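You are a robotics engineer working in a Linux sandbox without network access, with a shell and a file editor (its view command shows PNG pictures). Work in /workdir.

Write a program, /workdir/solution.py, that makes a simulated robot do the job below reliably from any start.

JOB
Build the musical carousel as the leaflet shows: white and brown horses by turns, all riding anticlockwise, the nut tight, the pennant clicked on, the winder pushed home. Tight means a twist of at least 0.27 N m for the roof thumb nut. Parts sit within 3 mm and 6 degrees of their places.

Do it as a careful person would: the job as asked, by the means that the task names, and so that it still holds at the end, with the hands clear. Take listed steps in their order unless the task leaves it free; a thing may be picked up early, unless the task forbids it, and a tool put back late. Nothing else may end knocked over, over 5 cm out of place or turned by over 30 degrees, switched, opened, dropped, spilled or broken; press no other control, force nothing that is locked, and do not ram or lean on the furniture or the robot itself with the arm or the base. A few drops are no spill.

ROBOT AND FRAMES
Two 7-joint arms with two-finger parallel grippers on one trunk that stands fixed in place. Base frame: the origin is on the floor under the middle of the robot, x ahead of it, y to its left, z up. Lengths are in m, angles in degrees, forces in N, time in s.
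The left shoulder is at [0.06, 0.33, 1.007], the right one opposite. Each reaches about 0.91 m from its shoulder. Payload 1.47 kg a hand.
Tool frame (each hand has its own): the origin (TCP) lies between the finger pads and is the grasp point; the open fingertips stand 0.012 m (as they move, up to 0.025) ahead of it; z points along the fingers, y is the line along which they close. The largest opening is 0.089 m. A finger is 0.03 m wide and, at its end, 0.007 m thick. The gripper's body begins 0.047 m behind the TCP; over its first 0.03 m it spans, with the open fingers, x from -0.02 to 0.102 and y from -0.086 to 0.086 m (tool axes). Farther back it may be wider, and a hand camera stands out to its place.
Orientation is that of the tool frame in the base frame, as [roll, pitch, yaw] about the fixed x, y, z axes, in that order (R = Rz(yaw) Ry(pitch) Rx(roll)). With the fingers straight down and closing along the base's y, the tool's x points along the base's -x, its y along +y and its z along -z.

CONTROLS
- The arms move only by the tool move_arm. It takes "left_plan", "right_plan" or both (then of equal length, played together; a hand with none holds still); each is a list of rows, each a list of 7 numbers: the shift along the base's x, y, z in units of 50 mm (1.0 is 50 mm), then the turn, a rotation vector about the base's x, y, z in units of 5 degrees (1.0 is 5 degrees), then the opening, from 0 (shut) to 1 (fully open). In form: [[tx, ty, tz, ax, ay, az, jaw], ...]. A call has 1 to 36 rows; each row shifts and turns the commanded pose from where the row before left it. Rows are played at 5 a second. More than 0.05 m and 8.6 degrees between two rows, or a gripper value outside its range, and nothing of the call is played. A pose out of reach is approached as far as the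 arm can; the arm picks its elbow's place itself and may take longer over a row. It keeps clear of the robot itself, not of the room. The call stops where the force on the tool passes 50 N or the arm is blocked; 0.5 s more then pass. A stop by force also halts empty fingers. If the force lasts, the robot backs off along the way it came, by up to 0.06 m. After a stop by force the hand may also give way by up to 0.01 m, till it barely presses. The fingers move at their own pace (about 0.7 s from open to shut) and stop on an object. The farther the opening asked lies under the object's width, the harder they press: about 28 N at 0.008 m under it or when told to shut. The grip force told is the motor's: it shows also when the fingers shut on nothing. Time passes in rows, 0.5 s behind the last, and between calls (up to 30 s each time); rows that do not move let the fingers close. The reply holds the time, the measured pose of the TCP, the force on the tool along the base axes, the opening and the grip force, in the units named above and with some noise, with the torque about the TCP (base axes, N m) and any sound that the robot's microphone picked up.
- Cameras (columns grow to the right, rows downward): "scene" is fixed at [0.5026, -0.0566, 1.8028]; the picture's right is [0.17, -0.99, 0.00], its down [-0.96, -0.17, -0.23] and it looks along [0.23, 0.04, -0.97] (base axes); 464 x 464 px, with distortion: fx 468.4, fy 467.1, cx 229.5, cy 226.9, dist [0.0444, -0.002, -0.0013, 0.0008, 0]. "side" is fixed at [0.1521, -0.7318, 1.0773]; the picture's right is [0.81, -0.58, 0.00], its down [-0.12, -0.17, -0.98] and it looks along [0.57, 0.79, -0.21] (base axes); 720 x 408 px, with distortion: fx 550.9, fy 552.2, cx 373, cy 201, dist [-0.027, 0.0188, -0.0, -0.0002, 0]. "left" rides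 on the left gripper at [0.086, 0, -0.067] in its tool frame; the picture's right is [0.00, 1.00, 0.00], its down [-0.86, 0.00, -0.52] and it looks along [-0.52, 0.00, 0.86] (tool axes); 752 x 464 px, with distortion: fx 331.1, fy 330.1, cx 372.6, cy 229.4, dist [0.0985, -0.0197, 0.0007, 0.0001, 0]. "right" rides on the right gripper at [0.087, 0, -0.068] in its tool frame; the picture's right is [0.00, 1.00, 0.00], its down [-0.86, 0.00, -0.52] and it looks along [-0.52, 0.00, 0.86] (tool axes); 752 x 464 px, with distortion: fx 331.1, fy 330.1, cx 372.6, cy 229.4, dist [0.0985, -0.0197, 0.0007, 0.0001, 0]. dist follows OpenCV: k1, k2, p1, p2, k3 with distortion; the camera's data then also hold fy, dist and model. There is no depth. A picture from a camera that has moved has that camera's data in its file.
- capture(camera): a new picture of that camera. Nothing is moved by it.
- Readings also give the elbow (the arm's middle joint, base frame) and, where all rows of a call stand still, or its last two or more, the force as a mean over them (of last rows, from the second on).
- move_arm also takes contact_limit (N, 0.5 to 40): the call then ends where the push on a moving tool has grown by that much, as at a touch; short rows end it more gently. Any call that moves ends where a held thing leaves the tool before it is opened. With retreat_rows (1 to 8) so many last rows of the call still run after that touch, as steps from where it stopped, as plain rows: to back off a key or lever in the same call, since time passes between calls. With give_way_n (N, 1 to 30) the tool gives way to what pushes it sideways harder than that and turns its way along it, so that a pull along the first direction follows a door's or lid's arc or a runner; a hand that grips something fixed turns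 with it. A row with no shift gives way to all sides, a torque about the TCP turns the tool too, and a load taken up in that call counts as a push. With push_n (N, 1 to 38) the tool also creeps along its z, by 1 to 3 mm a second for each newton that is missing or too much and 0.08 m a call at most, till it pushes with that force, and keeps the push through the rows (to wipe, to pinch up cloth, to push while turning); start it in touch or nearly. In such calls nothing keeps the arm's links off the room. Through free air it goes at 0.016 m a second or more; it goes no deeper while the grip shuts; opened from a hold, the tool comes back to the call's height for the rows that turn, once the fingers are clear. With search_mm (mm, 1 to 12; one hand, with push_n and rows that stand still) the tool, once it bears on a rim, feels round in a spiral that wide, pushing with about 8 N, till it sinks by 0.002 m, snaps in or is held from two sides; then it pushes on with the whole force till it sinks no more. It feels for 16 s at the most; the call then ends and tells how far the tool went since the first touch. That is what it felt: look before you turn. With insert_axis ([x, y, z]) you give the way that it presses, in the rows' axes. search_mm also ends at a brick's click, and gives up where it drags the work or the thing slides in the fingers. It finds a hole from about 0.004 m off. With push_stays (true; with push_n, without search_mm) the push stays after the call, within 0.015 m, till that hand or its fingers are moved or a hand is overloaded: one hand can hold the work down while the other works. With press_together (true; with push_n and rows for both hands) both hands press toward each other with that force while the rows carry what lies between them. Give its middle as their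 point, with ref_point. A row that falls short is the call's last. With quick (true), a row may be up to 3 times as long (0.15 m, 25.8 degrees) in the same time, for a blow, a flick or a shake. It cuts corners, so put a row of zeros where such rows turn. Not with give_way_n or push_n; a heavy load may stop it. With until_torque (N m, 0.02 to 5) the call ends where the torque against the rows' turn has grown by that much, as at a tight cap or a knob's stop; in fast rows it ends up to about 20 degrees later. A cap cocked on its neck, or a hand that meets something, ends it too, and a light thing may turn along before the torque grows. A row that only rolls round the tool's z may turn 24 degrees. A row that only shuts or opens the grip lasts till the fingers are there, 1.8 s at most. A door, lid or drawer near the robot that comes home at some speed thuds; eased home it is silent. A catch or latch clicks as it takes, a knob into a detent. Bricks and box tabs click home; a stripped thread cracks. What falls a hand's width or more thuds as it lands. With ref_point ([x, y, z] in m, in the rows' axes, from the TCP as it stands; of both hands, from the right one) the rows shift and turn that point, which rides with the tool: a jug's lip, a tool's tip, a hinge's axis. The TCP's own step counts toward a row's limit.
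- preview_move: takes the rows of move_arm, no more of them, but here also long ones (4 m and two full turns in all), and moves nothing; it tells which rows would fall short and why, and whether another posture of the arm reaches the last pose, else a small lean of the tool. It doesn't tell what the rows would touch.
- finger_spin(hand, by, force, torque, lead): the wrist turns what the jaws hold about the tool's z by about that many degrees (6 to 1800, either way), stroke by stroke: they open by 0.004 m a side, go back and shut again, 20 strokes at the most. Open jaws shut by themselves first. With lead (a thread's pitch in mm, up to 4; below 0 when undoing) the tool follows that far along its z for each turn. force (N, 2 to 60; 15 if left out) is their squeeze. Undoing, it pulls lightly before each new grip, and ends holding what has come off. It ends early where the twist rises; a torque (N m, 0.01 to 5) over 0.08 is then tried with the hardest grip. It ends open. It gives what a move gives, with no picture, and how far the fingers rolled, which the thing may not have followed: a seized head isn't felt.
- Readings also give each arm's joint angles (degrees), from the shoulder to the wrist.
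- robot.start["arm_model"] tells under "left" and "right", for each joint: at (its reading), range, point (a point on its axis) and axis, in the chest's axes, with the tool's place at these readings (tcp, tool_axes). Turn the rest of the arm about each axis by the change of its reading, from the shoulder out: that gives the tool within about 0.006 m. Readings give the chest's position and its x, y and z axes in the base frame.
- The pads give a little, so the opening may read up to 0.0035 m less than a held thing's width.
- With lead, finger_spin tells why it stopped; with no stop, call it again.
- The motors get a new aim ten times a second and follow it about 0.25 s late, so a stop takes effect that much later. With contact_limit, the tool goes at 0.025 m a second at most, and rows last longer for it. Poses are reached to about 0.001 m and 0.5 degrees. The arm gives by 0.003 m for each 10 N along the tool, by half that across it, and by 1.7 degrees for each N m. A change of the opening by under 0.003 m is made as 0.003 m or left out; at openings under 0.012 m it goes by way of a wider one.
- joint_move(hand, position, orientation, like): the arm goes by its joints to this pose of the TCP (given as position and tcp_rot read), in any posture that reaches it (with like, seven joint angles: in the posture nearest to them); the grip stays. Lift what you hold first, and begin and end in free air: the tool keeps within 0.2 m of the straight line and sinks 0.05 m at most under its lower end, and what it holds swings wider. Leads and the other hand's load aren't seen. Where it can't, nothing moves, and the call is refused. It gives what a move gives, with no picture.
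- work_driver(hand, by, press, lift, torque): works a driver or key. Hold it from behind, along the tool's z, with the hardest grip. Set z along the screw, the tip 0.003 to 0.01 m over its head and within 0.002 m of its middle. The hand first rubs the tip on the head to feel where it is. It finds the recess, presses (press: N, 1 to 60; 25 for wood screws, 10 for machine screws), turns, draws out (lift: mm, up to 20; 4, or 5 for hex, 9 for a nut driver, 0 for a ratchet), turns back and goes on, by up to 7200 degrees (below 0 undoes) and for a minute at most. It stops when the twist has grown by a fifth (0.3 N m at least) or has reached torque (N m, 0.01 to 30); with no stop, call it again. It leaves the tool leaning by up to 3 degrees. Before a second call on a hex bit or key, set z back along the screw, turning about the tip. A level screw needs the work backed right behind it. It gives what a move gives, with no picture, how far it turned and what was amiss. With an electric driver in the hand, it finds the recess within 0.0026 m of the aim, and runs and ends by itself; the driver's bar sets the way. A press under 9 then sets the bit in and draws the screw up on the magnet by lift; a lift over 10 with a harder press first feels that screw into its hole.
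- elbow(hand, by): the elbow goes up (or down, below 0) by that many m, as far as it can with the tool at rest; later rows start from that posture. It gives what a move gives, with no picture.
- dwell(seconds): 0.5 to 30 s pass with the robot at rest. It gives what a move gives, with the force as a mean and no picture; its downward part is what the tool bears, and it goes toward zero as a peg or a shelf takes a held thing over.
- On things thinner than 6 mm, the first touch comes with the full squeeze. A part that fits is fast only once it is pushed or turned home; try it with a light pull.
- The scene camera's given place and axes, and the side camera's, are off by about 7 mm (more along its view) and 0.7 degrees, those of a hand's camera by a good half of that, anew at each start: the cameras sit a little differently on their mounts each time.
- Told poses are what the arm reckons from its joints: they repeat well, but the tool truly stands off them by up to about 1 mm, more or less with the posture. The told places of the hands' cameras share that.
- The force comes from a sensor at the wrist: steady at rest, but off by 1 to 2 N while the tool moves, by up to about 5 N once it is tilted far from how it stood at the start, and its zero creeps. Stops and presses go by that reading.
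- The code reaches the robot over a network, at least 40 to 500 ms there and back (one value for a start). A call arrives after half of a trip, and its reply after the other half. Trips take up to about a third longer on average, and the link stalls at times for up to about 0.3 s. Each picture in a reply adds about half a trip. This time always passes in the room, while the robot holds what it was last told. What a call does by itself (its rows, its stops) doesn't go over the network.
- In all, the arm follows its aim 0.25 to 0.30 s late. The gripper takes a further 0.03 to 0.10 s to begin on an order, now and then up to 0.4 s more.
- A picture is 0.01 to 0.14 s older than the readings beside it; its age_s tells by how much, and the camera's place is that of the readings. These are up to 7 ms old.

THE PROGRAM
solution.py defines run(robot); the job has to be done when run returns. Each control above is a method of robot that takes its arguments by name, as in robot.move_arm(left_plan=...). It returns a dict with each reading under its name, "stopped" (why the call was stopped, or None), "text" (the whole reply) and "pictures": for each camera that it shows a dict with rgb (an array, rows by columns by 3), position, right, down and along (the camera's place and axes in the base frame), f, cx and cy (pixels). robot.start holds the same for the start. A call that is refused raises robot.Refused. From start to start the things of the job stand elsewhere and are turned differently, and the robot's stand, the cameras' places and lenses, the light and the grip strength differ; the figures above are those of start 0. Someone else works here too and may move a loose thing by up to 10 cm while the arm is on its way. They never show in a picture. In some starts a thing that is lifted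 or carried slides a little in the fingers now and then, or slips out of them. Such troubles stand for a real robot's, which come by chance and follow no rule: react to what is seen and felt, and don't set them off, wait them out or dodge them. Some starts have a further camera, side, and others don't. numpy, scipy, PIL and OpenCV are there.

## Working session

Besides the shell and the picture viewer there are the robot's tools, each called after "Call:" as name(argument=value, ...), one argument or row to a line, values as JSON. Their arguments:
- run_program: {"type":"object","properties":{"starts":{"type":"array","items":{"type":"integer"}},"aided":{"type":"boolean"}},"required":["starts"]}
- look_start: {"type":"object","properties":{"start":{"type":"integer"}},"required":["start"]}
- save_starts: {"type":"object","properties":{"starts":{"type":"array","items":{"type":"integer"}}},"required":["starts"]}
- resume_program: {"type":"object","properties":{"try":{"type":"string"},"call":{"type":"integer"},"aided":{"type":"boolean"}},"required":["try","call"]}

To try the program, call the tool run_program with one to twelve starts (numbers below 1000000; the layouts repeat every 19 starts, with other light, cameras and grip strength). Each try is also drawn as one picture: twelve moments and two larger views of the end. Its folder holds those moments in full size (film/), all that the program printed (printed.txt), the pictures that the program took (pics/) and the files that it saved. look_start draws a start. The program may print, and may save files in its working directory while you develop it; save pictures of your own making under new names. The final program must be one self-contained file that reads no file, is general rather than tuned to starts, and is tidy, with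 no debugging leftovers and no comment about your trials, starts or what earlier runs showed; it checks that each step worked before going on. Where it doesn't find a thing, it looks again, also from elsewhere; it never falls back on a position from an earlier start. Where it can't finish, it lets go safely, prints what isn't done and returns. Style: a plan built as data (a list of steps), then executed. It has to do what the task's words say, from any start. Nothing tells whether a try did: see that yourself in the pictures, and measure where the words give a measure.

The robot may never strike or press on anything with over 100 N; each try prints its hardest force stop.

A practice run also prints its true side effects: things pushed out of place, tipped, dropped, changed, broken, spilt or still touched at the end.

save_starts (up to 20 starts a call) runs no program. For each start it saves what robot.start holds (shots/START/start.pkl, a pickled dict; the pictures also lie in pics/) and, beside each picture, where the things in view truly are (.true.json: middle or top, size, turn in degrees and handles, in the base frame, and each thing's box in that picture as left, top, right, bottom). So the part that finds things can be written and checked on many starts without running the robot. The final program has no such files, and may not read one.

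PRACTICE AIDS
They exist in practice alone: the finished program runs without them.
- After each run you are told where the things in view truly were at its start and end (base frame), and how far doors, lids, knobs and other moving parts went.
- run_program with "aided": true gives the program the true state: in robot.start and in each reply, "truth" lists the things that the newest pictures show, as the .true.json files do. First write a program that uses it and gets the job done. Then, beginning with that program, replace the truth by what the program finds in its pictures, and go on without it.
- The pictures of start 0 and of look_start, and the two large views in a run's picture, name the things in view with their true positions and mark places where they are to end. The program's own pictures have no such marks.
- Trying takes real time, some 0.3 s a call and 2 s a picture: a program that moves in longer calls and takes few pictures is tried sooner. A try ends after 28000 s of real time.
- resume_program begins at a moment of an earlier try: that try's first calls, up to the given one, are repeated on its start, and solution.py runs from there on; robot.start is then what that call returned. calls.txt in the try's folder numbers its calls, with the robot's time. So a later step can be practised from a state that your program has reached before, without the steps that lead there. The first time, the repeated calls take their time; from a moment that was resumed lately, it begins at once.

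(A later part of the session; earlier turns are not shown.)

```bash
cd /workdir && cat src/a_geom.py src/b_kit.py
```

```text
"""Builds the musical carousel.

The kit's parts are described as simple solids.  Their poses are found by fitting
the outlines of these solids to the pictures, first on the board, then in the hand
and at last in their places.  PLAN lists the steps; run() carries them out.
"""
from contextlib import suppress
from dataclasses import dataclass, replace
from functools import cached_property, lru_cache
from itertools import product
from typing import Callable

import cv2
import numpy as np
from scipy.ndimage import gaussian_filter1d, maximum_filter1d
from scipy.sparse.csgraph import dijkstra
from scipy.spatial import ConvexHull
from scipy.spatial.transform import Rotation

MM = 0.001
UP = np.array([0.0, 0.0, 1.0])


# ---------------------------------------------------------------- poses (4 x 4)

def shift(x=0.0, y=0.0, z=0.0):
    pose = np.eye(4)
    pose[:3, 3] = x, y, z
    return pose


def turn(x=0.0, y=0.0, z=0.0):
    """The pose of a rotation vector given in degrees."""
    pose = np.eye(4)
    pose[:3, :3] = cv2.Rodrigues(np.radians([x, y, z]))[0]
    return pose


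def inv(pose):
    return np.linalg.inv(pose)


def apply(pose, points):
    return np.asarray(points) @ pose[:3, :3].T + pose[:3, 3]


def rotvec(pose):
    return Rotation.from_matrix(pose[:3, :3]).as_rotvec(degrees=True)


def yaw_of(pose):
    return np.degrees(np.arctan2(pose[1, 0] - pose[0, 1], pose[0, 0] + pose[1, 1]))


def tilt_of(pose):
    return np.degrees(np.arccos(np.clip(pose[2, 2], -1, 1)))


def wrap(angle, period=360.0):
    return (angle + period / 2) % period - period / 2


def norm(vectors):
    return np.linalg.norm(vectors, axis=-1)


def unit(vectors):
    return vectors / np.maximum(norm(vectors), 1e-12)[..., None]


# ---------------------------------------------------------------- solids

(ANY, FELT, WOOD, PINK, CREAM, BLUE, BRASS, RED, WHITE, BROWN, NAVY, STEEL, SILVER, MIRROR,
 HOLE, HIDDEN, STRIPED) = range(17)
STRIPE = np.pi / 6


def along_line(start, end, spacing):
    """Evenly spaced points on a straight edge, and the edge's direction at each."""
    count = int(np.clip(norm(end - start) / spacing, 1, 80))
    share = (np.arange(count)[:, None] + 0.5) / count
    return start + share * (end - start), np.tile(unit(end - start), (count, 1))


def along_circle(radius, height, spacing):
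    count = int(np.clip(2 * np.pi * radius / spacing, 12, 120))
    a = (np.arange(count) + 0.5) * 2 * np.pi / count
    return (np.c_[radius * np.cos(a), radius * np.sin(a), np.full(count, height)],
            np.c_[-np.sin(a), np.cos(a), np.zeros(count)])


class Lathe:
    """A profile of (radius, height, colour up to the next point) in mm, spun about z."""

    def __init__(self, profile, frame=np.eye(4)):
        self.r, self.z = np.array([p[:2] for p in profile], float).T * MM
        self.colours = [p[2] for p in profile[:-1]]
        self.frame, self.back = frame, inv(frame)
        self.centre = apply(frame, [0, 0, (self.z.min() + self.z.max()) / 2])
        self.radius = np.hypot(self.r.max(), np.ptp(self.z) / 2)

    def bands(self):
        return zip(self.r, self.z, self.r[1:], self.z[1:], self.colours)

    def hit(self, eye, rays):
        """Distance and colour of the first surface along each unit ray."""
        (ex, ey, ez), (dx, dy, dz) = apply(self.back, eye), self.back[:3, :3] @ rays.T
        best, colours = np.full(len(rays), np.inf), np.zeros(len(rays), int)
        with np.errstate(all="ignore"):
            for r0, z0, r1, z1, colour in self.bands():
                if z0 == z1:
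                    t = (z0 - ez) / dz
                    r = np.hypot(ex + t * dx, ey + t * dy)
                    found = [(t, (r - r0) * (r - r1) <= 0)]
                else:
                    slope = (r1 - r0) / (z1 - z0)
                    at_eye = r0 + slope * (ez - z0)
                    a = dx * dx + dy * dy - (slope * dz) ** 2
                    b = ex * dx + ey * dy - at_eye * slope * dz
                    root = np.sqrt(b * b - a * (ex * ex + ey * ey - at_eye ** 2))
                    found = [(t, (ez + t * dz - z0) * (ez + t * dz - z1) <= 0)
                             for t in ((-b - root) / a, (-b + root) / a)]
                for t, inside in found:
                    nearer = inside & (t > 0) & (t < best)
                    best[nearer], colours[nearer] = t[nearer], colour
        on = colours == STRIPED
        stripe = np.arctan2(ey + best[on] * dy[on], ex + best[on] * dx[on]) // STRIPE
        colours[on] = np.where(stripe % 2, PINK, CREAM)
        return best, colours

    def edges(self, eye, spacing):
        """Points and directions on the circles and on the outline seen from the eye."""
        ex, ey, ez = apply(self.back, eye)
        found = [along_circle(r, z, spacing) for r, z in zip(self.r, self.z) if r > 0]
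        for r0, z0, r1, z1, colour in self.bands():
            if abs(z1 - z0) < 2.5 * MM:
                continue
            cosine = (r0 + (r1 - r0) / (z1 - z0) * (ez - z0)) / max(np.hypot(ex, ey), 1e-9)
            angles = list(np.arange(12) * STRIPE) if colour == STRIPED else []
            if abs(cosine) < 1:
                angles += [np.arctan2(ey, ex) + side * np.arccos(cosine) for side in (-1, 1)]
            for a in angles:
                out = np.array([np.cos(a), np.sin(a), 0])
                found.append(along_line(r0 * out + z0 * UP, r1 * out + z1 * UP, spacing))
        return [(apply(self.frame, p), d @ self.frame[:3, :3].T) for p, d in found]

    def surface(self, spacing):
        levels = [level for r0, z0, r1, z1, _ in self.bands() for level in
                  np.linspace((r0, z0), (r1, z1), 2 + int(np.hypot(r1 - r0, z1 - z0) / spacing))]
        return apply(self.frame, np.concatenate([along_circle(r, z, spacing)[0] for r, z in levels]))


class Block:
    """The convex hull of some corners, given in mm."""

    def __init__(self, corners, colour, frame=np.eye(4)):
        self.corners = apply(frame, np.array(corners, float) * MM)
        hull = ConvexHull(self.corners)
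        self.planes = np.unique(hull.equations.round(7), axis=0)
        self.lines = [np.delete(hull.simplices[i], k)
                      for i, others in enumerate(hull.neighbors) for k, j in enumerate(others)
                      if i < j and hull.equations[i, :3] @ hull.equations[j, :3] < 0.999]
        self.colour = colour
        self.centre = self.corners.mean(axis=0)
        self.radius = norm(self.corners - self.centre).max()

    def hit(self, eye, rays):
        rate = self.planes[:, :3] @ rays.T + 1e-15
        t = -(self.planes[:, :3] @ eye + self.planes[:, 3])[:, None] / rate
        enter = np.where(rate < 0, t, -np.inf).max(axis=0)
        leave = np.where(rate > 0, t, np.inf).min(axis=0)
        return (np.where((enter < leave) & (enter > 0), enter, np.inf),
                np.full(len(rays), self.colour))

    def edges(self, eye, spacing):
        return [along_line(*self.corners[line], spacing) for line in self.lines]

    def surface(self, spacing):
        return np.concatenate([self.corners] + [points for points, _ in self.edges(None, spacing)])

    def distance(self, points):
        """How far the nearest of the points lies outside, at least."""
        return (points @ self.planes[:, :3].T + self.planes[:, 3]).max(axis=1).min(initial=1.0)


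def box(x, y, z, colour, frame=np.eye(4)):
    return Block([(a, b, c) for a in x for b in y for c in z], colour, frame)


def bevelled(x, y, z, bevel, colour):
    corners = np.array(list(product(x, y, z)), float)
    inward = bevel * np.sign(corners.mean(axis=0) - corners)
    return Block(np.concatenate([corners + inward * face for face in 1 - np.eye(3)]), colour)


def plate(outline, z, colour, frame=np.eye(4)):
    """An outline in x and y, between two heights."""
    return Block([(a, b, c) for a, b in outline for c in z], colour, frame)


def upright(outline, y, colour):
    """An outline in x and z, between two values of y."""
    return Block([(a, b, c) for a, c in outline for b in y], colour)


class Body:
    """Solids that move together.  A body that is attached to a parent moves with it."""

    def __init__(self, name, solids, pose=None, spacing=6 * MM):
        self.name, self.solids, self.spacing = name, solids, spacing
        self.parent, self.local = None, pose

    @property
    def pose(self):
        return self.parent.pose @ self.local if self.parent else self.local

    @pose.setter
    def pose(self, pose):
        self.local = inv(self.parent.pose) @ pose if self.parent else pose

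    def attach(self, parent):
        pose, self.parent = self.pose, parent
        self.pose = pose

    def rides_on(self, thing):
        return self is thing or isinstance(self.parent, Body) and self.parent.rides_on(thing)

    @cached_property
    def surface(self):
        return np.unique(np.concatenate([s.surface(self.spacing) for s in self.solids]).round(4), axis=0)


def cast(bodies, eye, rays):
    """Distance, colour and body number of what each unit ray meets first."""
    best = np.full(len(rays), np.inf)
    colours, owners = np.full(len(rays), ANY), np.full(len(rays), -1)
    for number, body in enumerate(bodies):
        start, local = apply(inv(body.pose), eye), rays @ body.pose[:3, :3]
        toward = np.array([solid.centre for solid in body.solids]) - start
        miss = (toward ** 2).sum(axis=1) - [solid.radius ** 2 for solid in body.solids]
        within = (toward @ local.T) ** 2 > miss[:, None]
        for index in np.flatnonzero(within.any(axis=1)):
            near = np.flatnonzero(within[index])
            t, colour = body.solids[index].hit(start, local[near])
            nearer = t < best[near]
            near = near[nearer]
            best[near], colours[near], owners[near] = t[nearer], colour[nearer], number
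    return best, colours, owners


# ---------------------------------------------------------------- the kit
# A part's origin is the middle of its foot (the winder's lies on its axis).  The kit's
# frame is the drum's, with x toward the winder's bush.

ALONG_X, ALONG_Y = turn(y=90), turn(x=-90)
FELT_HEIGHT = 0.749
FELT_SIZE = np.array([0.705, 0.315])
SPINDLE_TOP = 211 * MM
SOCKET_RADIUS = 45 * MM

BOARD = [box((-352.5, 352.5), (-157.3, 157.3), (-7, 0), FELT),
         box((-360, 360), (-165, 165), (-7, -0.05), WOOD)]
LEAFLET = [Block([(x, y, z) for x in (left, left + 30)
                  for y, z in ((195, -9), (310, 270), (440, 270), (440, -9))], ANY)
           for left in range(-270, 270, 30)]
HOLDER = [Lathe([(9.4, 0, BROWN), (9.4, 13, BROWN), (3.5, 13, ANY), (0, 12)])]
REST = [box((-17, -9.4), (-5.8, 5.8), (0, 12.1), BROWN), box((6.5, 14.5), (-5.2, 5.2), (0, 12.1), BROWN)]
DRUM = [Lathe([(0, 0.2, PINK), (69.1, 0.2, PINK), (69.1, 6.6, PINK), (65.6, 10.1, PINK),
               (65.6, 33.6, BRASS), (65.6, 37.4, PINK), (64.4, 40, PINK), (58, 40, PINK),
               (58, 12, PINK), (0, 12)]),
        Lathe([(0, 12, MIRROR), (3, 12, MIRROR), (3, 209.5, MIRROR), (1.5, 211, MIRROR), (0, 211)]),
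        Lathe([(0, 52, BRASS), (7.8, 52, BRASS), (7.8, 72, BRASS), (4.4, 72, ANY), (0, 72)],
              shift(z=24 * MM) @ ALONG_X),
        *[box(x, (-23.1, 23.1), (12, 18.5), MIRROR) for x in ((11, 13.5), (46.5, 49))],
        *[box((11, 49), y, (12, 18.5), MIRROR) for y in ((-23.1, -20.6), (20.6, 23.1))]]
MOVEMENT = [bevelled((-15.7, 15.7), (-19.7, 19.7), (0.3, 7.9), 0.6, STEEL),
            bevelled((-8.8, 8.8), (-19.5, -6.1), (6, 25.7), 1.6, STEEL),
            box((-15, -1), (-4, 18), (7, 10.4), STEEL),
            Lathe([(0, -4.8, BRASS), (5.9, -4.8, BRASS), (5.9, 18.9, BRASS), (0, 18.9)],
                  shift(5 * MM, 0, 14.3 * MM) @ ALONG_Y)]
WINDER = [Lathe([(0, -19, BRASS), (2.9, -19, BRASS), (2.9, 6, BRASS), (0, 6)], ALONG_X),
          *[plate([(3.4, 0), (9.3, 12.9 * s), (11.9, 14 * s), (16.3, 13.7 * s), (18.6, 11 * s),
                   (16.7, 0)], (-2.8, 2.8), BRASS) for s in (-1, 1)]]
COVER = [Lathe([(0, 0.1, CREAM), (65.9, 0.1, CREAM), (65.9, 4, CREAM), (11.8, 4, CREAM),
                (11.8, 15, CREAM), (3.2, 15, HOLE), (0, 15)])]
PLATFORM = [Lathe([(0, 0.1, BLUE), (63.6, 0.1, BRASS), (63.6, 4.2, BRASS), (61.9, 4.2, BLUE),
                   (11.7, 4.2, BLUE), (11.7, 17.9, BLUE), (3.3, 17.9, HOLE), (0, 17.9)]),
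            *[Lathe([(0, 4, BRASS), (5.9, 4, BRASS), (5.9, 16.3, BRASS), (2.9, 16.2, HOLE), (0, 16.2)],
                    turn(z=angle) @ shift(SOCKET_RADIUS)) for angle in (0, 90, 180, 270)]]
COLUMN = [Lathe([(0, 0.1, BRASS), (13, 0.1, BRASS), (13, 5.2, MIRROR), (12.3, 5.2, MIRROR),
                 (12.3, 80, BRASS), (13, 80, BRASS), (13, 85.2, SILVER), (12.2, 86.1, SILVER),
                 (3.9, 86.1, ANY), (0, 86.1)])]
ROOF = [Lathe([(0, 0.1, BRASS), (68.3, 0.1, BRASS), (68.3, 2.7, STRIPED), (68.3, 8, STRIPED),
               (11.8, 24.7, PINK), (11.8, 40, PINK), (3.2, 40, HOLE), (0, 40)])]
NUT = [Lathe([(0, 0.1, BRASS), (11.8, 0.1, BRASS), (11.8, 12.5, BRASS), (2.5, 15.8, BRASS),
              (2.5, 23, BRASS), (1.4, 24, BRASS), (0, 24)])]
PENNANT = [Lathe([(0, 0.1, RED), (6.4, 0.1, RED), (6.4, 13, RED), (4.5, 14, RED), (1.1, 14, BRASS),
                  (1.1, 37.6, BRASS), (0, 37.6)]),
           upright([(1, 25), (1, 36.8), (19.6, 30.9)], (-0.3, 0.3), RED)]


def horse(coat, saddle):
    legs = ([(12, 43), (16, 46), (22.3, 41), (20, 38)],
            [(19.6, 40), (22.3, 41), (20.9, 32.6), (18, 32.6)],
            [(-17, 44), (-13, 44), (-14.2, 36.5), (-17.1, 38.5)],
            [(-14.2, 36.5), (-17.1, 38.5), (-23.3, 33.5), (-21.5, 30.7)])
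    return [Lathe([(0, 0, BRASS), (2.45, 0, BRASS), (2.45, 77.7, BRASS), (5.9, 79.7, BRASS),
                   (5.9, 90, BRASS), (2.5, 93.1, BRASS), (2.3, 95.4, BRASS), (0, 95.4)]),
            upright([(-15.8, 56.4), (-19.5, 51), (-16.5, 43.7), (12, 43.1), (16.1, 47), (16.1, 56)],
                    (-5.4, 5.4), coat),
            upright([(7.2, 56), (16.4, 52), (19.9, 70), (16.6, 73.4)], (-5.4, 5.4), coat),
            upright([(16.6, 73.4), (20.4, 71.3), (26.4, 61), (25.5, 58.6), (17.5, 61.9)],
                    (-5.4, 5.4), coat),
            box((-7, 7), (-6.1, 6.1), (48.9, 57.3), saddle),
            upright([(4.1, 58), (8, 58), (16.5, 73), (15.2, 74.8)], (-1.6, 1.6), BRASS),
            upright([(-18, 56), (-18, 52.5), (-24, 51), (-25.7, 54.1)], (-1.7, 1.7), BRASS),
            upright([(-23.1, 53), (-25.8, 53), (-27.2, 42.9), (-24.2, 42.9)], (-1.7, 1.7), BRASS),
            *[upright(leg, (2.2 * s, 4.8 * s), coat) for leg in legs for s in (-1, 1)]]


class Part(Body):
    """A part that looks the same every `period` degrees (0: round) and may lie in the given ways.

    In its seat it may lean by `play` degrees.
    """

    def __init__(self, name, solids, period=360, play=0.5, lies=(np.eye(4),), stand=None):
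        super().__init__(name, solids)
        self.period, self.play, self.lies, self.stand = period, play, lies, stand
        self.wheeled = 0

    @property
    def middle(self):
        return apply(self.pose, self.surface.mean(axis=0))

    def free(self, off):
        """Its freedom in a fit, some `off` mm from where it is thought: seated, held or lying about."""
        if isinstance(self.parent, Body):
            return Free(self, (0.3, 0.3, 0.2), (self.play, self.play, 3 * bool(self.period)))
        if self.parent:
            pads, across = inv(self.local) @ shift(z=10 * MM), self.local[:3, 2]
            pads = pads @ turn(y=np.degrees(np.arctan2(across[0], across[2])))
            return Free(self, (off, 0.3, off), (0.7, 2 * off, 2 * off * bool(self.period)), pads)
        level = inv(self.pose) @ shift(*self.pose[:3, 3])
        lean, swivel = 2 * bool(self.stand), bool(self.period or tilt_of(self.pose) > 10)
        return Free(self, (off, off, off / 10), (lean, lean, 2 * off * swivel), level)


def kit():
    """The parts by name, the easiest to see first."""
    parts = [Part("drum", DRUM), Part("cover", COVER, 0), Part("platform", PLATFORM, 90, 2),
             Part("roof", ROOF, 60, 1), Part("column", COLUMN, 0), Part("movement", MOVEMENT),
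             *[Part(f"{which} white horse", horse(WHITE, RED), play=3, stand=HOLDER) for which in ("first", "second")],
             *[Part(f"{which} brown horse", horse(BROWN, NAVY), play=3, stand=HOLDER) for which in ("first", "second")],
             Part("winder", WINDER, play=2, lies=[shift(z=15 * MM)], stand=REST),
             Part("nut", NUT, 0), Part("pennant", PENNANT)]
    return {part.name: part for part in parts}
```

```bash
cd /workdir && cat src/c_vision.py
```

```text
# ---------------------------------------------------------------- seeing

# Mean and spread of log green, log red/green and log blue/green, relative to the felt's.
SHADES = {FELT: ((0, 0, 0), (0.3, 0.035, 0.035)), WOOD: ((0.3, 0.29, -0.21), (0.35, 0.05, 0.06)),
          PINK: ((-0.05, 0.57, 0.17), (0.45, 0.12, 0.05)), CREAM: ((0.6, 0.16, -0.01), (0.28, 0.05, 0.05)),
          BLUE: ((0.35, -0.12, 0.23), (0.35, 0.06, 0.05)), BRASS: ((-0.1, 0.34, -0.9), (0.5, 0.12, 0.2)),
          RED: ((-0.85, 1.05, -0.01), (0.45, 0.22, 0.08)), WHITE: ((0.45, 0.14, 0.04), (0.3, 0.04, 0.045)),
          BROWN: ((-0.4, 0.48, -0.26), (0.35, 0.09, 0.09)), NAVY: ((-0.45, -0.2, 0.55), (0.3, 0.15, 0.13)),
          STEEL: ((0.1, 0.19, 0.09), (0.45, 0.1, 0.04)), SILVER: ((0.6, 0.1, 0.09), (0.4, 0.06, 0.07)),
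          HOLE: ((-1.3, 0.3, -0.4), (0.55, 0.5, 0.8))}
SHADE_TABLE = np.array([SHADES.get(colour, ((0, 0, 0), (9, 9, 9))) for colour in range(17)], np.float32)
SEEN, GONE = 0.45, 0.3


def likeness(shades, colours):
    """From 0 to 1: how well the shades fit these colours."""
    mean, spread = SHADE_TABLE[colours, 0], SHADE_TABLE[colours, 1]
    return 1 / (1 + ((((shades - mean) / spread) ** 2).sum(axis=-1) / 8) ** 3)


class Camera:
    """What has been learnt about a camera: how it sits on its mount, and its colour cast."""

    def __init__(self):
        self.mount = np.eye(4)
        self.felt = np.log([100.0, 110.0, 100.0])


class View:
    """A picture with the place that it was taken from."""

    def __init__(self, picture, camera, fingers=(), told=None):
        self.camera, self.fingers = camera, list(fingers)
        self.image = np.asarray(picture["rgb"], np.float32)[..., :3]
        self.focal = np.array([picture["f"], picture.get("fy", picture["f"])])
        self.middle = np.array([picture["cx"], picture["cy"]])
        self.dist = np.array(picture.get("dist", np.zeros(5)), float)
        if told is None:
            axes = np.array([picture["right"], picture["down"], picture["along"]]).T
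            told = shift(*picture["position"])
            told[:3, :3] = Rotation.from_matrix(axes).as_matrix()
        self.told, self.jitter = told, np.eye(4)

    @property
    def pose(self):
        return self.told @ self.camera.mount @ self.jitter

    @property
    def eye(self):
        return self.pose[:3, 3]

    def project(self, points):
        local = apply(inv(self.pose), points)
        depth = np.maximum(local[..., 2], 1e-4)
        x, y = np.clip(local[..., 0] / depth, -1.4, 1.4), np.clip(local[..., 1] / depth, -1.1, 1.1)
        k1, k2, p1, p2, k3 = self.dist
        rr = x * x + y * y
        scale = 1 + rr * (k1 + rr * (k2 + rr * k3))
        bent = np.stack([x * scale + 2 * p1 * x * y + p2 * (rr + 2 * x * x),
                         y * scale + p1 * (rr + 2 * y * y) + 2 * p2 * x * y], axis=-1)
        return bent * self.focal + self.middle

    def rays(self, pixels):
        flat = ((np.asarray(pixels, float) - self.middle) / self.focal).reshape(-1, 1, 2)
        straight = cv2.undistortPoints(flat, np.eye(3), self.dist)[:, 0]
        return unit(np.c_[straight, np.ones(len(straight))] @ self.pose[:3, :3].T)

    def shows(self, pixels, margin=3):
        size = np.array(self.image.shape[1::-1])
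        return ((pixels >= margin) & (pixels < size - 1 - margin)).all(axis=-1)

    def shades(self, rgb):
        red, green, blue = np.moveaxis(np.log(rgb + 4) - self.camera.felt, -1, 0)
        return np.stack([green, red - green, np.maximum(blue - green, -1)], axis=-1).astype(np.float32)

    def on_level(self, pixels, height):
        """The points at this height that the pixels show; nan where they look above it."""
        rays = self.rays(pixels)
        reach = (height - self.eye[2]) / np.where(np.abs(rays[:, 2]) < 1e-9, 1e-9, rays[:, 2])
        return self.eye + np.where(reach > 0, reach, np.nan)[:, None] * rays


def sample(image, pixels):
    """The image's values at a grid of pixel positions."""
    return cv2.remap(image, pixels.astype(np.float32), None, cv2.INTER_LINEAR,
                     borderMode=cv2.BORDER_REPLICATE)


@dataclass
class Outline:
    """Points on a body's visible edges, with the colours to be expected on both sides."""
    view: View
    body: Body
    points: np.ndarray
    normals: np.ndarray
    colours: np.ndarray
    found: np.ndarray = None
    weights: np.ndarray = None

    def misses(self):
        pixels = self.view.project(apply(self.body.pose, self.points))
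        return ((self.found - pixels) * self.normals).sum(axis=1)


def outline_of(view, body, others, density=4.0):
    if not view.shows(view.project(apply(body.pose, body.surface[::5]))).any():
        return Outline(view, body, np.zeros((0, 3)), np.zeros((0, 2)), np.zeros((0, 2), int))
    eye = apply(inv(body.pose), view.eye)
    edges = [edge for solid in body.solids
             for edge in solid.edges(eye, density * norm(eye - solid.centre) / view.focal[0])]
    points, directions = (np.concatenate(column) for column in zip(*edges))
    pixels = view.project(apply(body.pose, points))
    ahead = view.project(apply(body.pose, points + 0.1 * MM * directions)) - pixels
    normals = unit(ahead[:, ::-1] * [1, -1])
    keep = view.shows(pixels, 6)
    points, pixels, normals = points[keep], pixels[keep], normals[keep]
    if not len(points):
        return Outline(view, body, points, normals, np.zeros((0, 2), int))
    probes = pixels[:, None] + np.array([-2.0, -0.35, 0.35, 2.0])[:, None] * normals[:, None]
    scene = [body] + [b for b in others if b is not body] + view.fingers
    depth, colours, owners = (v.reshape(-1, 4) for v in cast(scene, view.eye, view.rays(probes)))
    depth = np.minimum(depth, 9.0)
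    distance = norm(points - eye)
    keep = ((np.abs(depth[:, 1:3] - distance[:, None]).min(axis=1) < 0.03 * distance)
            & (depth[:, 1:3].min(axis=1) > 0.97 * distance)
            & (owners[:, 1:3] == 0).any(axis=1) & (colours != HIDDEN).all(axis=1)
            & (colours[:, 0] == colours[:, 1]) & (colours[:, 2] == colours[:, 3])
            & ((colours[:, 1] != colours[:, 2]) | (np.ptp(depth[:, 1:3], axis=1) > 8 * MM)))
    return Outline(view, body, points[keep], normals[keep], colours[keep, 1:3])


def match_edges(outline, reach):
    """Looks for the picture's edge across each point of the outline, within so many pixels."""
    view = outline.view
    pixels = view.project(apply(outline.body.pose, outline.points))
    steps = np.arange(-reach - 3, reach + 3.1, 0.5)
    grid = pixels[:, None] + steps[:, None] * outline.normals[:, None]
    profiles = sample(view.image, grid)
    slope = 2 * norm(gaussian_filter1d(profiles, 1.2, axis=1, order=1))
    rows, inner = np.arange(len(pixels)), np.arange(6, len(steps) - 6)
    peaks = (slope[:, inner] >= slope[:, inner - 1]) & (slope[:, inner] > slope[:, inner + 1])
    quality = peaks * slope[:, inner] ** 2 / (slope[:, inner] ** 2 + 9.0 ** 2)
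    shades = view.shades(gaussian_filter1d(profiles, 1.0, axis=1))
    for side, offset in enumerate((-4, 4)):
        own, other = outline.colours[:, side, None], outline.colours[:, 1 - side, None]
        telling = (own != other) & ~np.isin(other, (ANY, MIRROR, HOLE))
        beside = shades[:, inner + offset]
        quality *= (0.3 + 0.7 * likeness(beside, own)) * (1 - 0.5 * telling * likeness(beside, other))
    choice = (quality * np.exp(-0.5 * (steps[inner] / reach) ** 2)).argmax(axis=1)
    at = inner[choice]
    before, here, after = slope[rows, at - 1], slope[rows, at], slope[rows, at + 1]
    fine = np.clip(0.5 * (after - before) / np.maximum(2 * here - before - after, 1e-6), -0.5, 0.5)
    outline.found = pixels + (steps[at] + 0.5 * fine)[:, None] * outline.normals
    outline.weights = quality[rows, choice]


class Free:
    """Lets a fit change a pose: a body's, a camera's mount or a view's jitter.

    The spreads (mm and degrees) say how far it may well be off, along and about the
    axes of `about`, a frame given relative to the pose.
    """

    def __init__(self, thing, shifts, turns, about=np.eye(4)):
        self.thing, self.about = thing, about
        self.field = {Camera: "mount", View: "jitter"}.get(type(thing), "local")
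        self.spread = np.r_[np.ones(3) * shifts * MM, np.radians(np.ones(3) * turns)]
        self.first, self.change = getattr(thing, self.field), np.zeros(6)

    def move(self, step):
        self.change += step
        change = self.change * self.spread
        motion = shift(*change[:3]) @ turn(*np.degrees(change[3:]))
        setattr(self.thing, self.field, self.first @ self.about @ motion @ inv(self.about))

    def effect(self, outline, places, gradient):
        """How the outline's points move across their edges for each unit of change."""
        if outline.body.rides_on(self.thing):
            frame, sign = self.thing.pose @ self.about, 1
        elif self.thing is outline.view or self.thing is outline.view.camera:
            frame, sign = outline.view.pose @ self.about, -1
        else:
            return np.zeros((len(places), 6))
        axes = frame[:3, :3] @ turn(*np.degrees(-self.change[3:] * self.spread[3:]))[:3, :3]
        moment = np.cross(places - frame[:3, 3], gradient)
        return sign * np.c_[gradient @ axes, moment @ axes] * self.spread


def fit(views, bodies, frees, others=(), reaches=(8, 5, 3, 2), density=4.0):
    """Moves the free poses till the bodies' outlines lie on the pictures' edges."""
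    outlines = []
    for reach in reaches:
        outlines = [outline_of(view, body, [*bodies, *others], density)
                    for view in views for body in bodies]
        outlines = [outline for outline in outlines if len(outline.points)]
        for outline in outlines:
            match_edges(outline, reach)
        for tolerance in (0.7 * reach, 0.4 * reach, 0.25 * reach):
            matrix = np.eye(6 * len(frees))
            pull = -np.concatenate([free.change for free in frees])
            for outline in outlines:
                places = apply(outline.body.pose, outline.points)
                moved = outline.view.project(places[:, None] + 1e-5 * np.eye(3))
                moved -= outline.view.project(places)[:, None]
                gradient = (moved * outline.normals[:, None]).sum(axis=2) / 1e-5
                effect = np.hstack([free.effect(outline, places, gradient) for free in frees])
                misses = outline.misses()
                doubt = (0.5 ** 2 + (0.2 * MM * norm(gradient)) ** 2) * max(1, len(misses) / 25)
                weights = outline.weights / (1 + (misses / tolerance) ** 2) ** 2 / doubt
                matrix += effect.T @ (effect * weights[:, None])
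                pull += effect.T @ (weights * misses)
            for free, step in zip(frees, np.linalg.solve(matrix, pull).reshape(-1, 6)):
                free.move(step)
    return outlines


def edge_marks(views, body, others):
    """From 0 to 1 for each point of the body's outline: whether the pictures show it where it should be."""
    marks = [np.zeros(0)]
    for view in views:
        outline = outline_of(view, body, others, 2.5)
        if len(outline.points):
            match_edges(outline, 2)
            marks.append(np.minimum(outline.weights / 0.4, 1) / (1 + (outline.misses() / 1.3) ** 4))
    return np.concatenate(marks)


def agreement(views, body, others):
    """From 0 to 1: how surely the pictures show the body."""
    marks = edge_marks(views, body, others)
    return marks.sum() / (len(marks) + 3)


def has_gone(views, body, others):
    """Whether the pictures show the body's place well, but not the body."""
    marks = edge_marks(views, body, others)
    return (marks.sum() + 15) / (len(marks) + 15) < GONE


def refit(views, part, others):
    """Fits a part that may have shifted or swung by more than its edges' spacing; gives its agreement."""
    believed, tried = part.local, []
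    nudges = [*np.random.default_rng(0).normal(0, 1.2, (14, 6)), *np.outer((-8, -6, -4, -2, 2, 4, 6, 8), np.eye(6)[5])]
    for nudge, off, reaches in [(0, 1, (3, 2)), (0, 3, (10, 6, 3, 2)), *[(n, 4, (10, 6, 3, 2)) for n in nudges]]:
        part.local = believed
        free = part.free(off)
        free.move(nudge)
        fit(views, [part], [free], others, reaches)
        tried.append((agreement(views, part, others) + 0.04 * (not tried), part.local))
        if len(tried) >= 2 and max(score for score, _ in tried) > 0.68:
            break
    score, part.local = max(tried, key=lambda each: each[0])
    log("REFIT", np.array([s for s, _ in tried]))
    return score


def best_views(views, body, count=4):
    """The views that show the body's middle from nearest."""
    middle = apply(body.pose, body.surface.mean(axis=0))
    return sorted(views, key=lambda view: norm(view.eye - middle) - view.shows(view.project(middle), 20))[:count]


def marks_of(body, lie, telling=False):
    """Points of each colour that show when the body lies so; those of the commonest colour first.

    Telling marks are those that show which way the body is turned.
    """
    richness, surface = 10 if telling else 1, apply(lie, body.surface)
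    lying, turned = ([Body(body.name, body.solids, turn(z=yaw) @ lie)] for yaw in (0, 0.4 * body.period))
    random, points, colours = np.random.default_rng(0), [], []
    for eye in np.array([(0, 0, 1), (1, 0, 1), (0, 1, 1), (-1, 0, 1), (0, -1, 1)]):
        rays = unit(random.uniform(surface.min(axis=0), surface.max(axis=0), (400 * richness, 3)) - eye)
        depth, colour, _ = cast(lying, eye, rays)
        plain = ~np.isin(colour, (ANY, MIRROR, HOLE))
        if telling:
            plain &= colour != cast(turned, eye, rays)[1]
        points.append(eye + rays[plain] * depth[plain, None])
        colours.append(colour[plain])
    points, colours = np.concatenate(points), np.concatenate(colours)
    counts = np.sqrt(richness * np.bincount(colours)).astype(int)
    chosen = np.concatenate([random.permutation(np.flatnonzero(colours == colour))[:counts[colour]]
                             for colour in np.argsort(-counts)])
    return points[chosen], colours[chosen]


class Search:
    """Looks for a body's colours in those parts of the pictures that the known bodies leave open."""

    def __init__(self, views, known):
        self.maps = []
        for view in views:
            pixels = np.indices(view.image.shape[1::-1]).T[::4, ::4]
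            free = cast(known + view.fingers, view.eye, view.rays(pixels))[2] < 0
            free = cv2.erode(free.reshape(pixels.shape[:2]).astype(np.float32), None)
            self.maps.append((view, view.shades(view.image), free))

    def support(self, points, colours):
        """From 0 to 1, for each row of points: how well the pictures show them in these colours."""
        total, seen = 0, 0.4 * len(colours)
        for view, shades, free in self.maps:
            pixels = view.project(points)
            shown = view.shows(pixels) * sample(free, pixels / 4)
            total += (likeness(sample(shades, pixels), colours) * shown).sum(axis=1)
            seen += shown.sum(axis=1)
        return total / seen

    def scan(self, points, colours, places, yaws):
        """The best support and its yaw for each place."""
        scores = np.array([self.support(places[:, None] + apply(turn(z=yaw), points), colours) for yaw in yaws])
        return scores.max(axis=0), yaws[scores.argmax(axis=0)]

    def guesses(self, body, lie, grid, yaws, count=3):
        """The best supported poses of the body, lying so at one of a grid of places."""
        points, colours = marks_of(body, lie)
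        main = points[colours == colours[0]]
        anchor = main[norm(main - main.mean(axis=0)).argmin()]
        size = np.ptp(points[:, :2], axis=0).min()
        grid = grid[::1 + int(size / 0.08), ::1 + int(size / 0.08)].reshape(-1, 3)
        rough = np.concatenate([self.support(some[:, None] + anchor * UP, colours[:1])
                                for some in np.array_split(grid, 4)])
        places = grid[np.argsort(-rough)[:int(300 + 6000 * size)]]
        scores, turned = self.scan(points - anchor + anchor * UP, colours, places, yaws)
        for _ in range(count):
            best = scores.argmax()
            origin = places[best] - apply(turn(z=turned[best]), anchor - anchor * UP)
            scores[norm(places - places[best]) < max(size, 30 * MM)] = 0
            around = grid[np.argsort(norm(grid - origin))[:80]]
            fine, yaw = self.scan(points, colours, around, yaws)
            yield fine.max(), shift(*around[fine.argmax()]) @ turn(z=yaw[fine.argmax()]) @ lie

    def likely_turns(self, body):
        """The body's pose, turned on the spot in the few ways that the pictures support best."""
        if not body.period:
            return [body.pose]
        place = shift(*body.pose[:3, 3])
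        points, colours = marks_of(body, inv(place) @ body.pose, telling=True)
        turns = np.array([place @ turn(z=yaw) for yaw in range(0, body.period, 2)])
        support = self.support(np.array([apply(turned, points) for turned in turns]), colours)
        peaks = (support == maximum_filter1d(support, 21, mode="wrap")) & (support > 0.88 * support.max())
        return turns[peaks][np.argsort(-support[peaks])[:3]] @ inv(place) @ body.pose


def felt_patches(view):
    """The poses of patches of one colour that have the felt's size."""
    cell = 4 * MM
    y, x = np.meshgrid(np.arange(-0.9, 0.9, cell), np.arange(0, 1.3, cell))
    pixels = view.project(np.stack([x, y, np.full_like(x, FELT_HEIGHT)], axis=-1))
    tints = view.shades(cv2.blur(sample(view.image, pixels), (2, 2)))[..., 1:]
    left = view.shows(pixels)
    for _ in range(8):
        values, counts = np.unique((tints[left] / 0.03).round(), axis=0, return_counts=True)
        alike = view.shows(pixels) & (norm(tints - 0.03 * values[counts.argmax()]) < 0.09)
        left &= ~alike
        solid = cv2.morphologyEx(alike.astype(np.uint8), cv2.MORPH_OPEN, np.ones((3, 3)))
        labels = cv2.connectedComponents(solid)[1]
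        if labels.any():
            patch = np.argwhere(labels == np.bincount(labels[labels > 0]).argmax())
            (row, column), sides, angle = cv2.minAreaRect(patch.astype(np.float32))
            if np.allclose(np.sort(sides) * cell, np.sort(FELT_SIZE), atol=0.035):
                yaw = wrap(angle + 90 * (sides[0] < sides[1]) + 90, 180) - 90
                yield shift(row * cell, column * cell - 0.9, FELT_HEIGHT) @ turn(z=yaw)


def learn_felt(views, things):
    """Takes the cameras' colour cast from the felt."""
    for camera in {view.camera for view in views}:
        shown = []
        for view in (view for view in views if view.camera is camera):
            rows, columns = np.indices(view.image.shape[:2])[:, ::6, ::6].reshape(2, -1)
            colours = cast(things + view.fingers, view.eye, view.rays(np.c_[columns, rows]))[1]
            shown.append(view.image[rows, columns][colours == FELT])
        if sum(map(len, shown)) > 50:
            camera.felt = np.log(np.median(np.concatenate(shown), axis=0) + 4)
```

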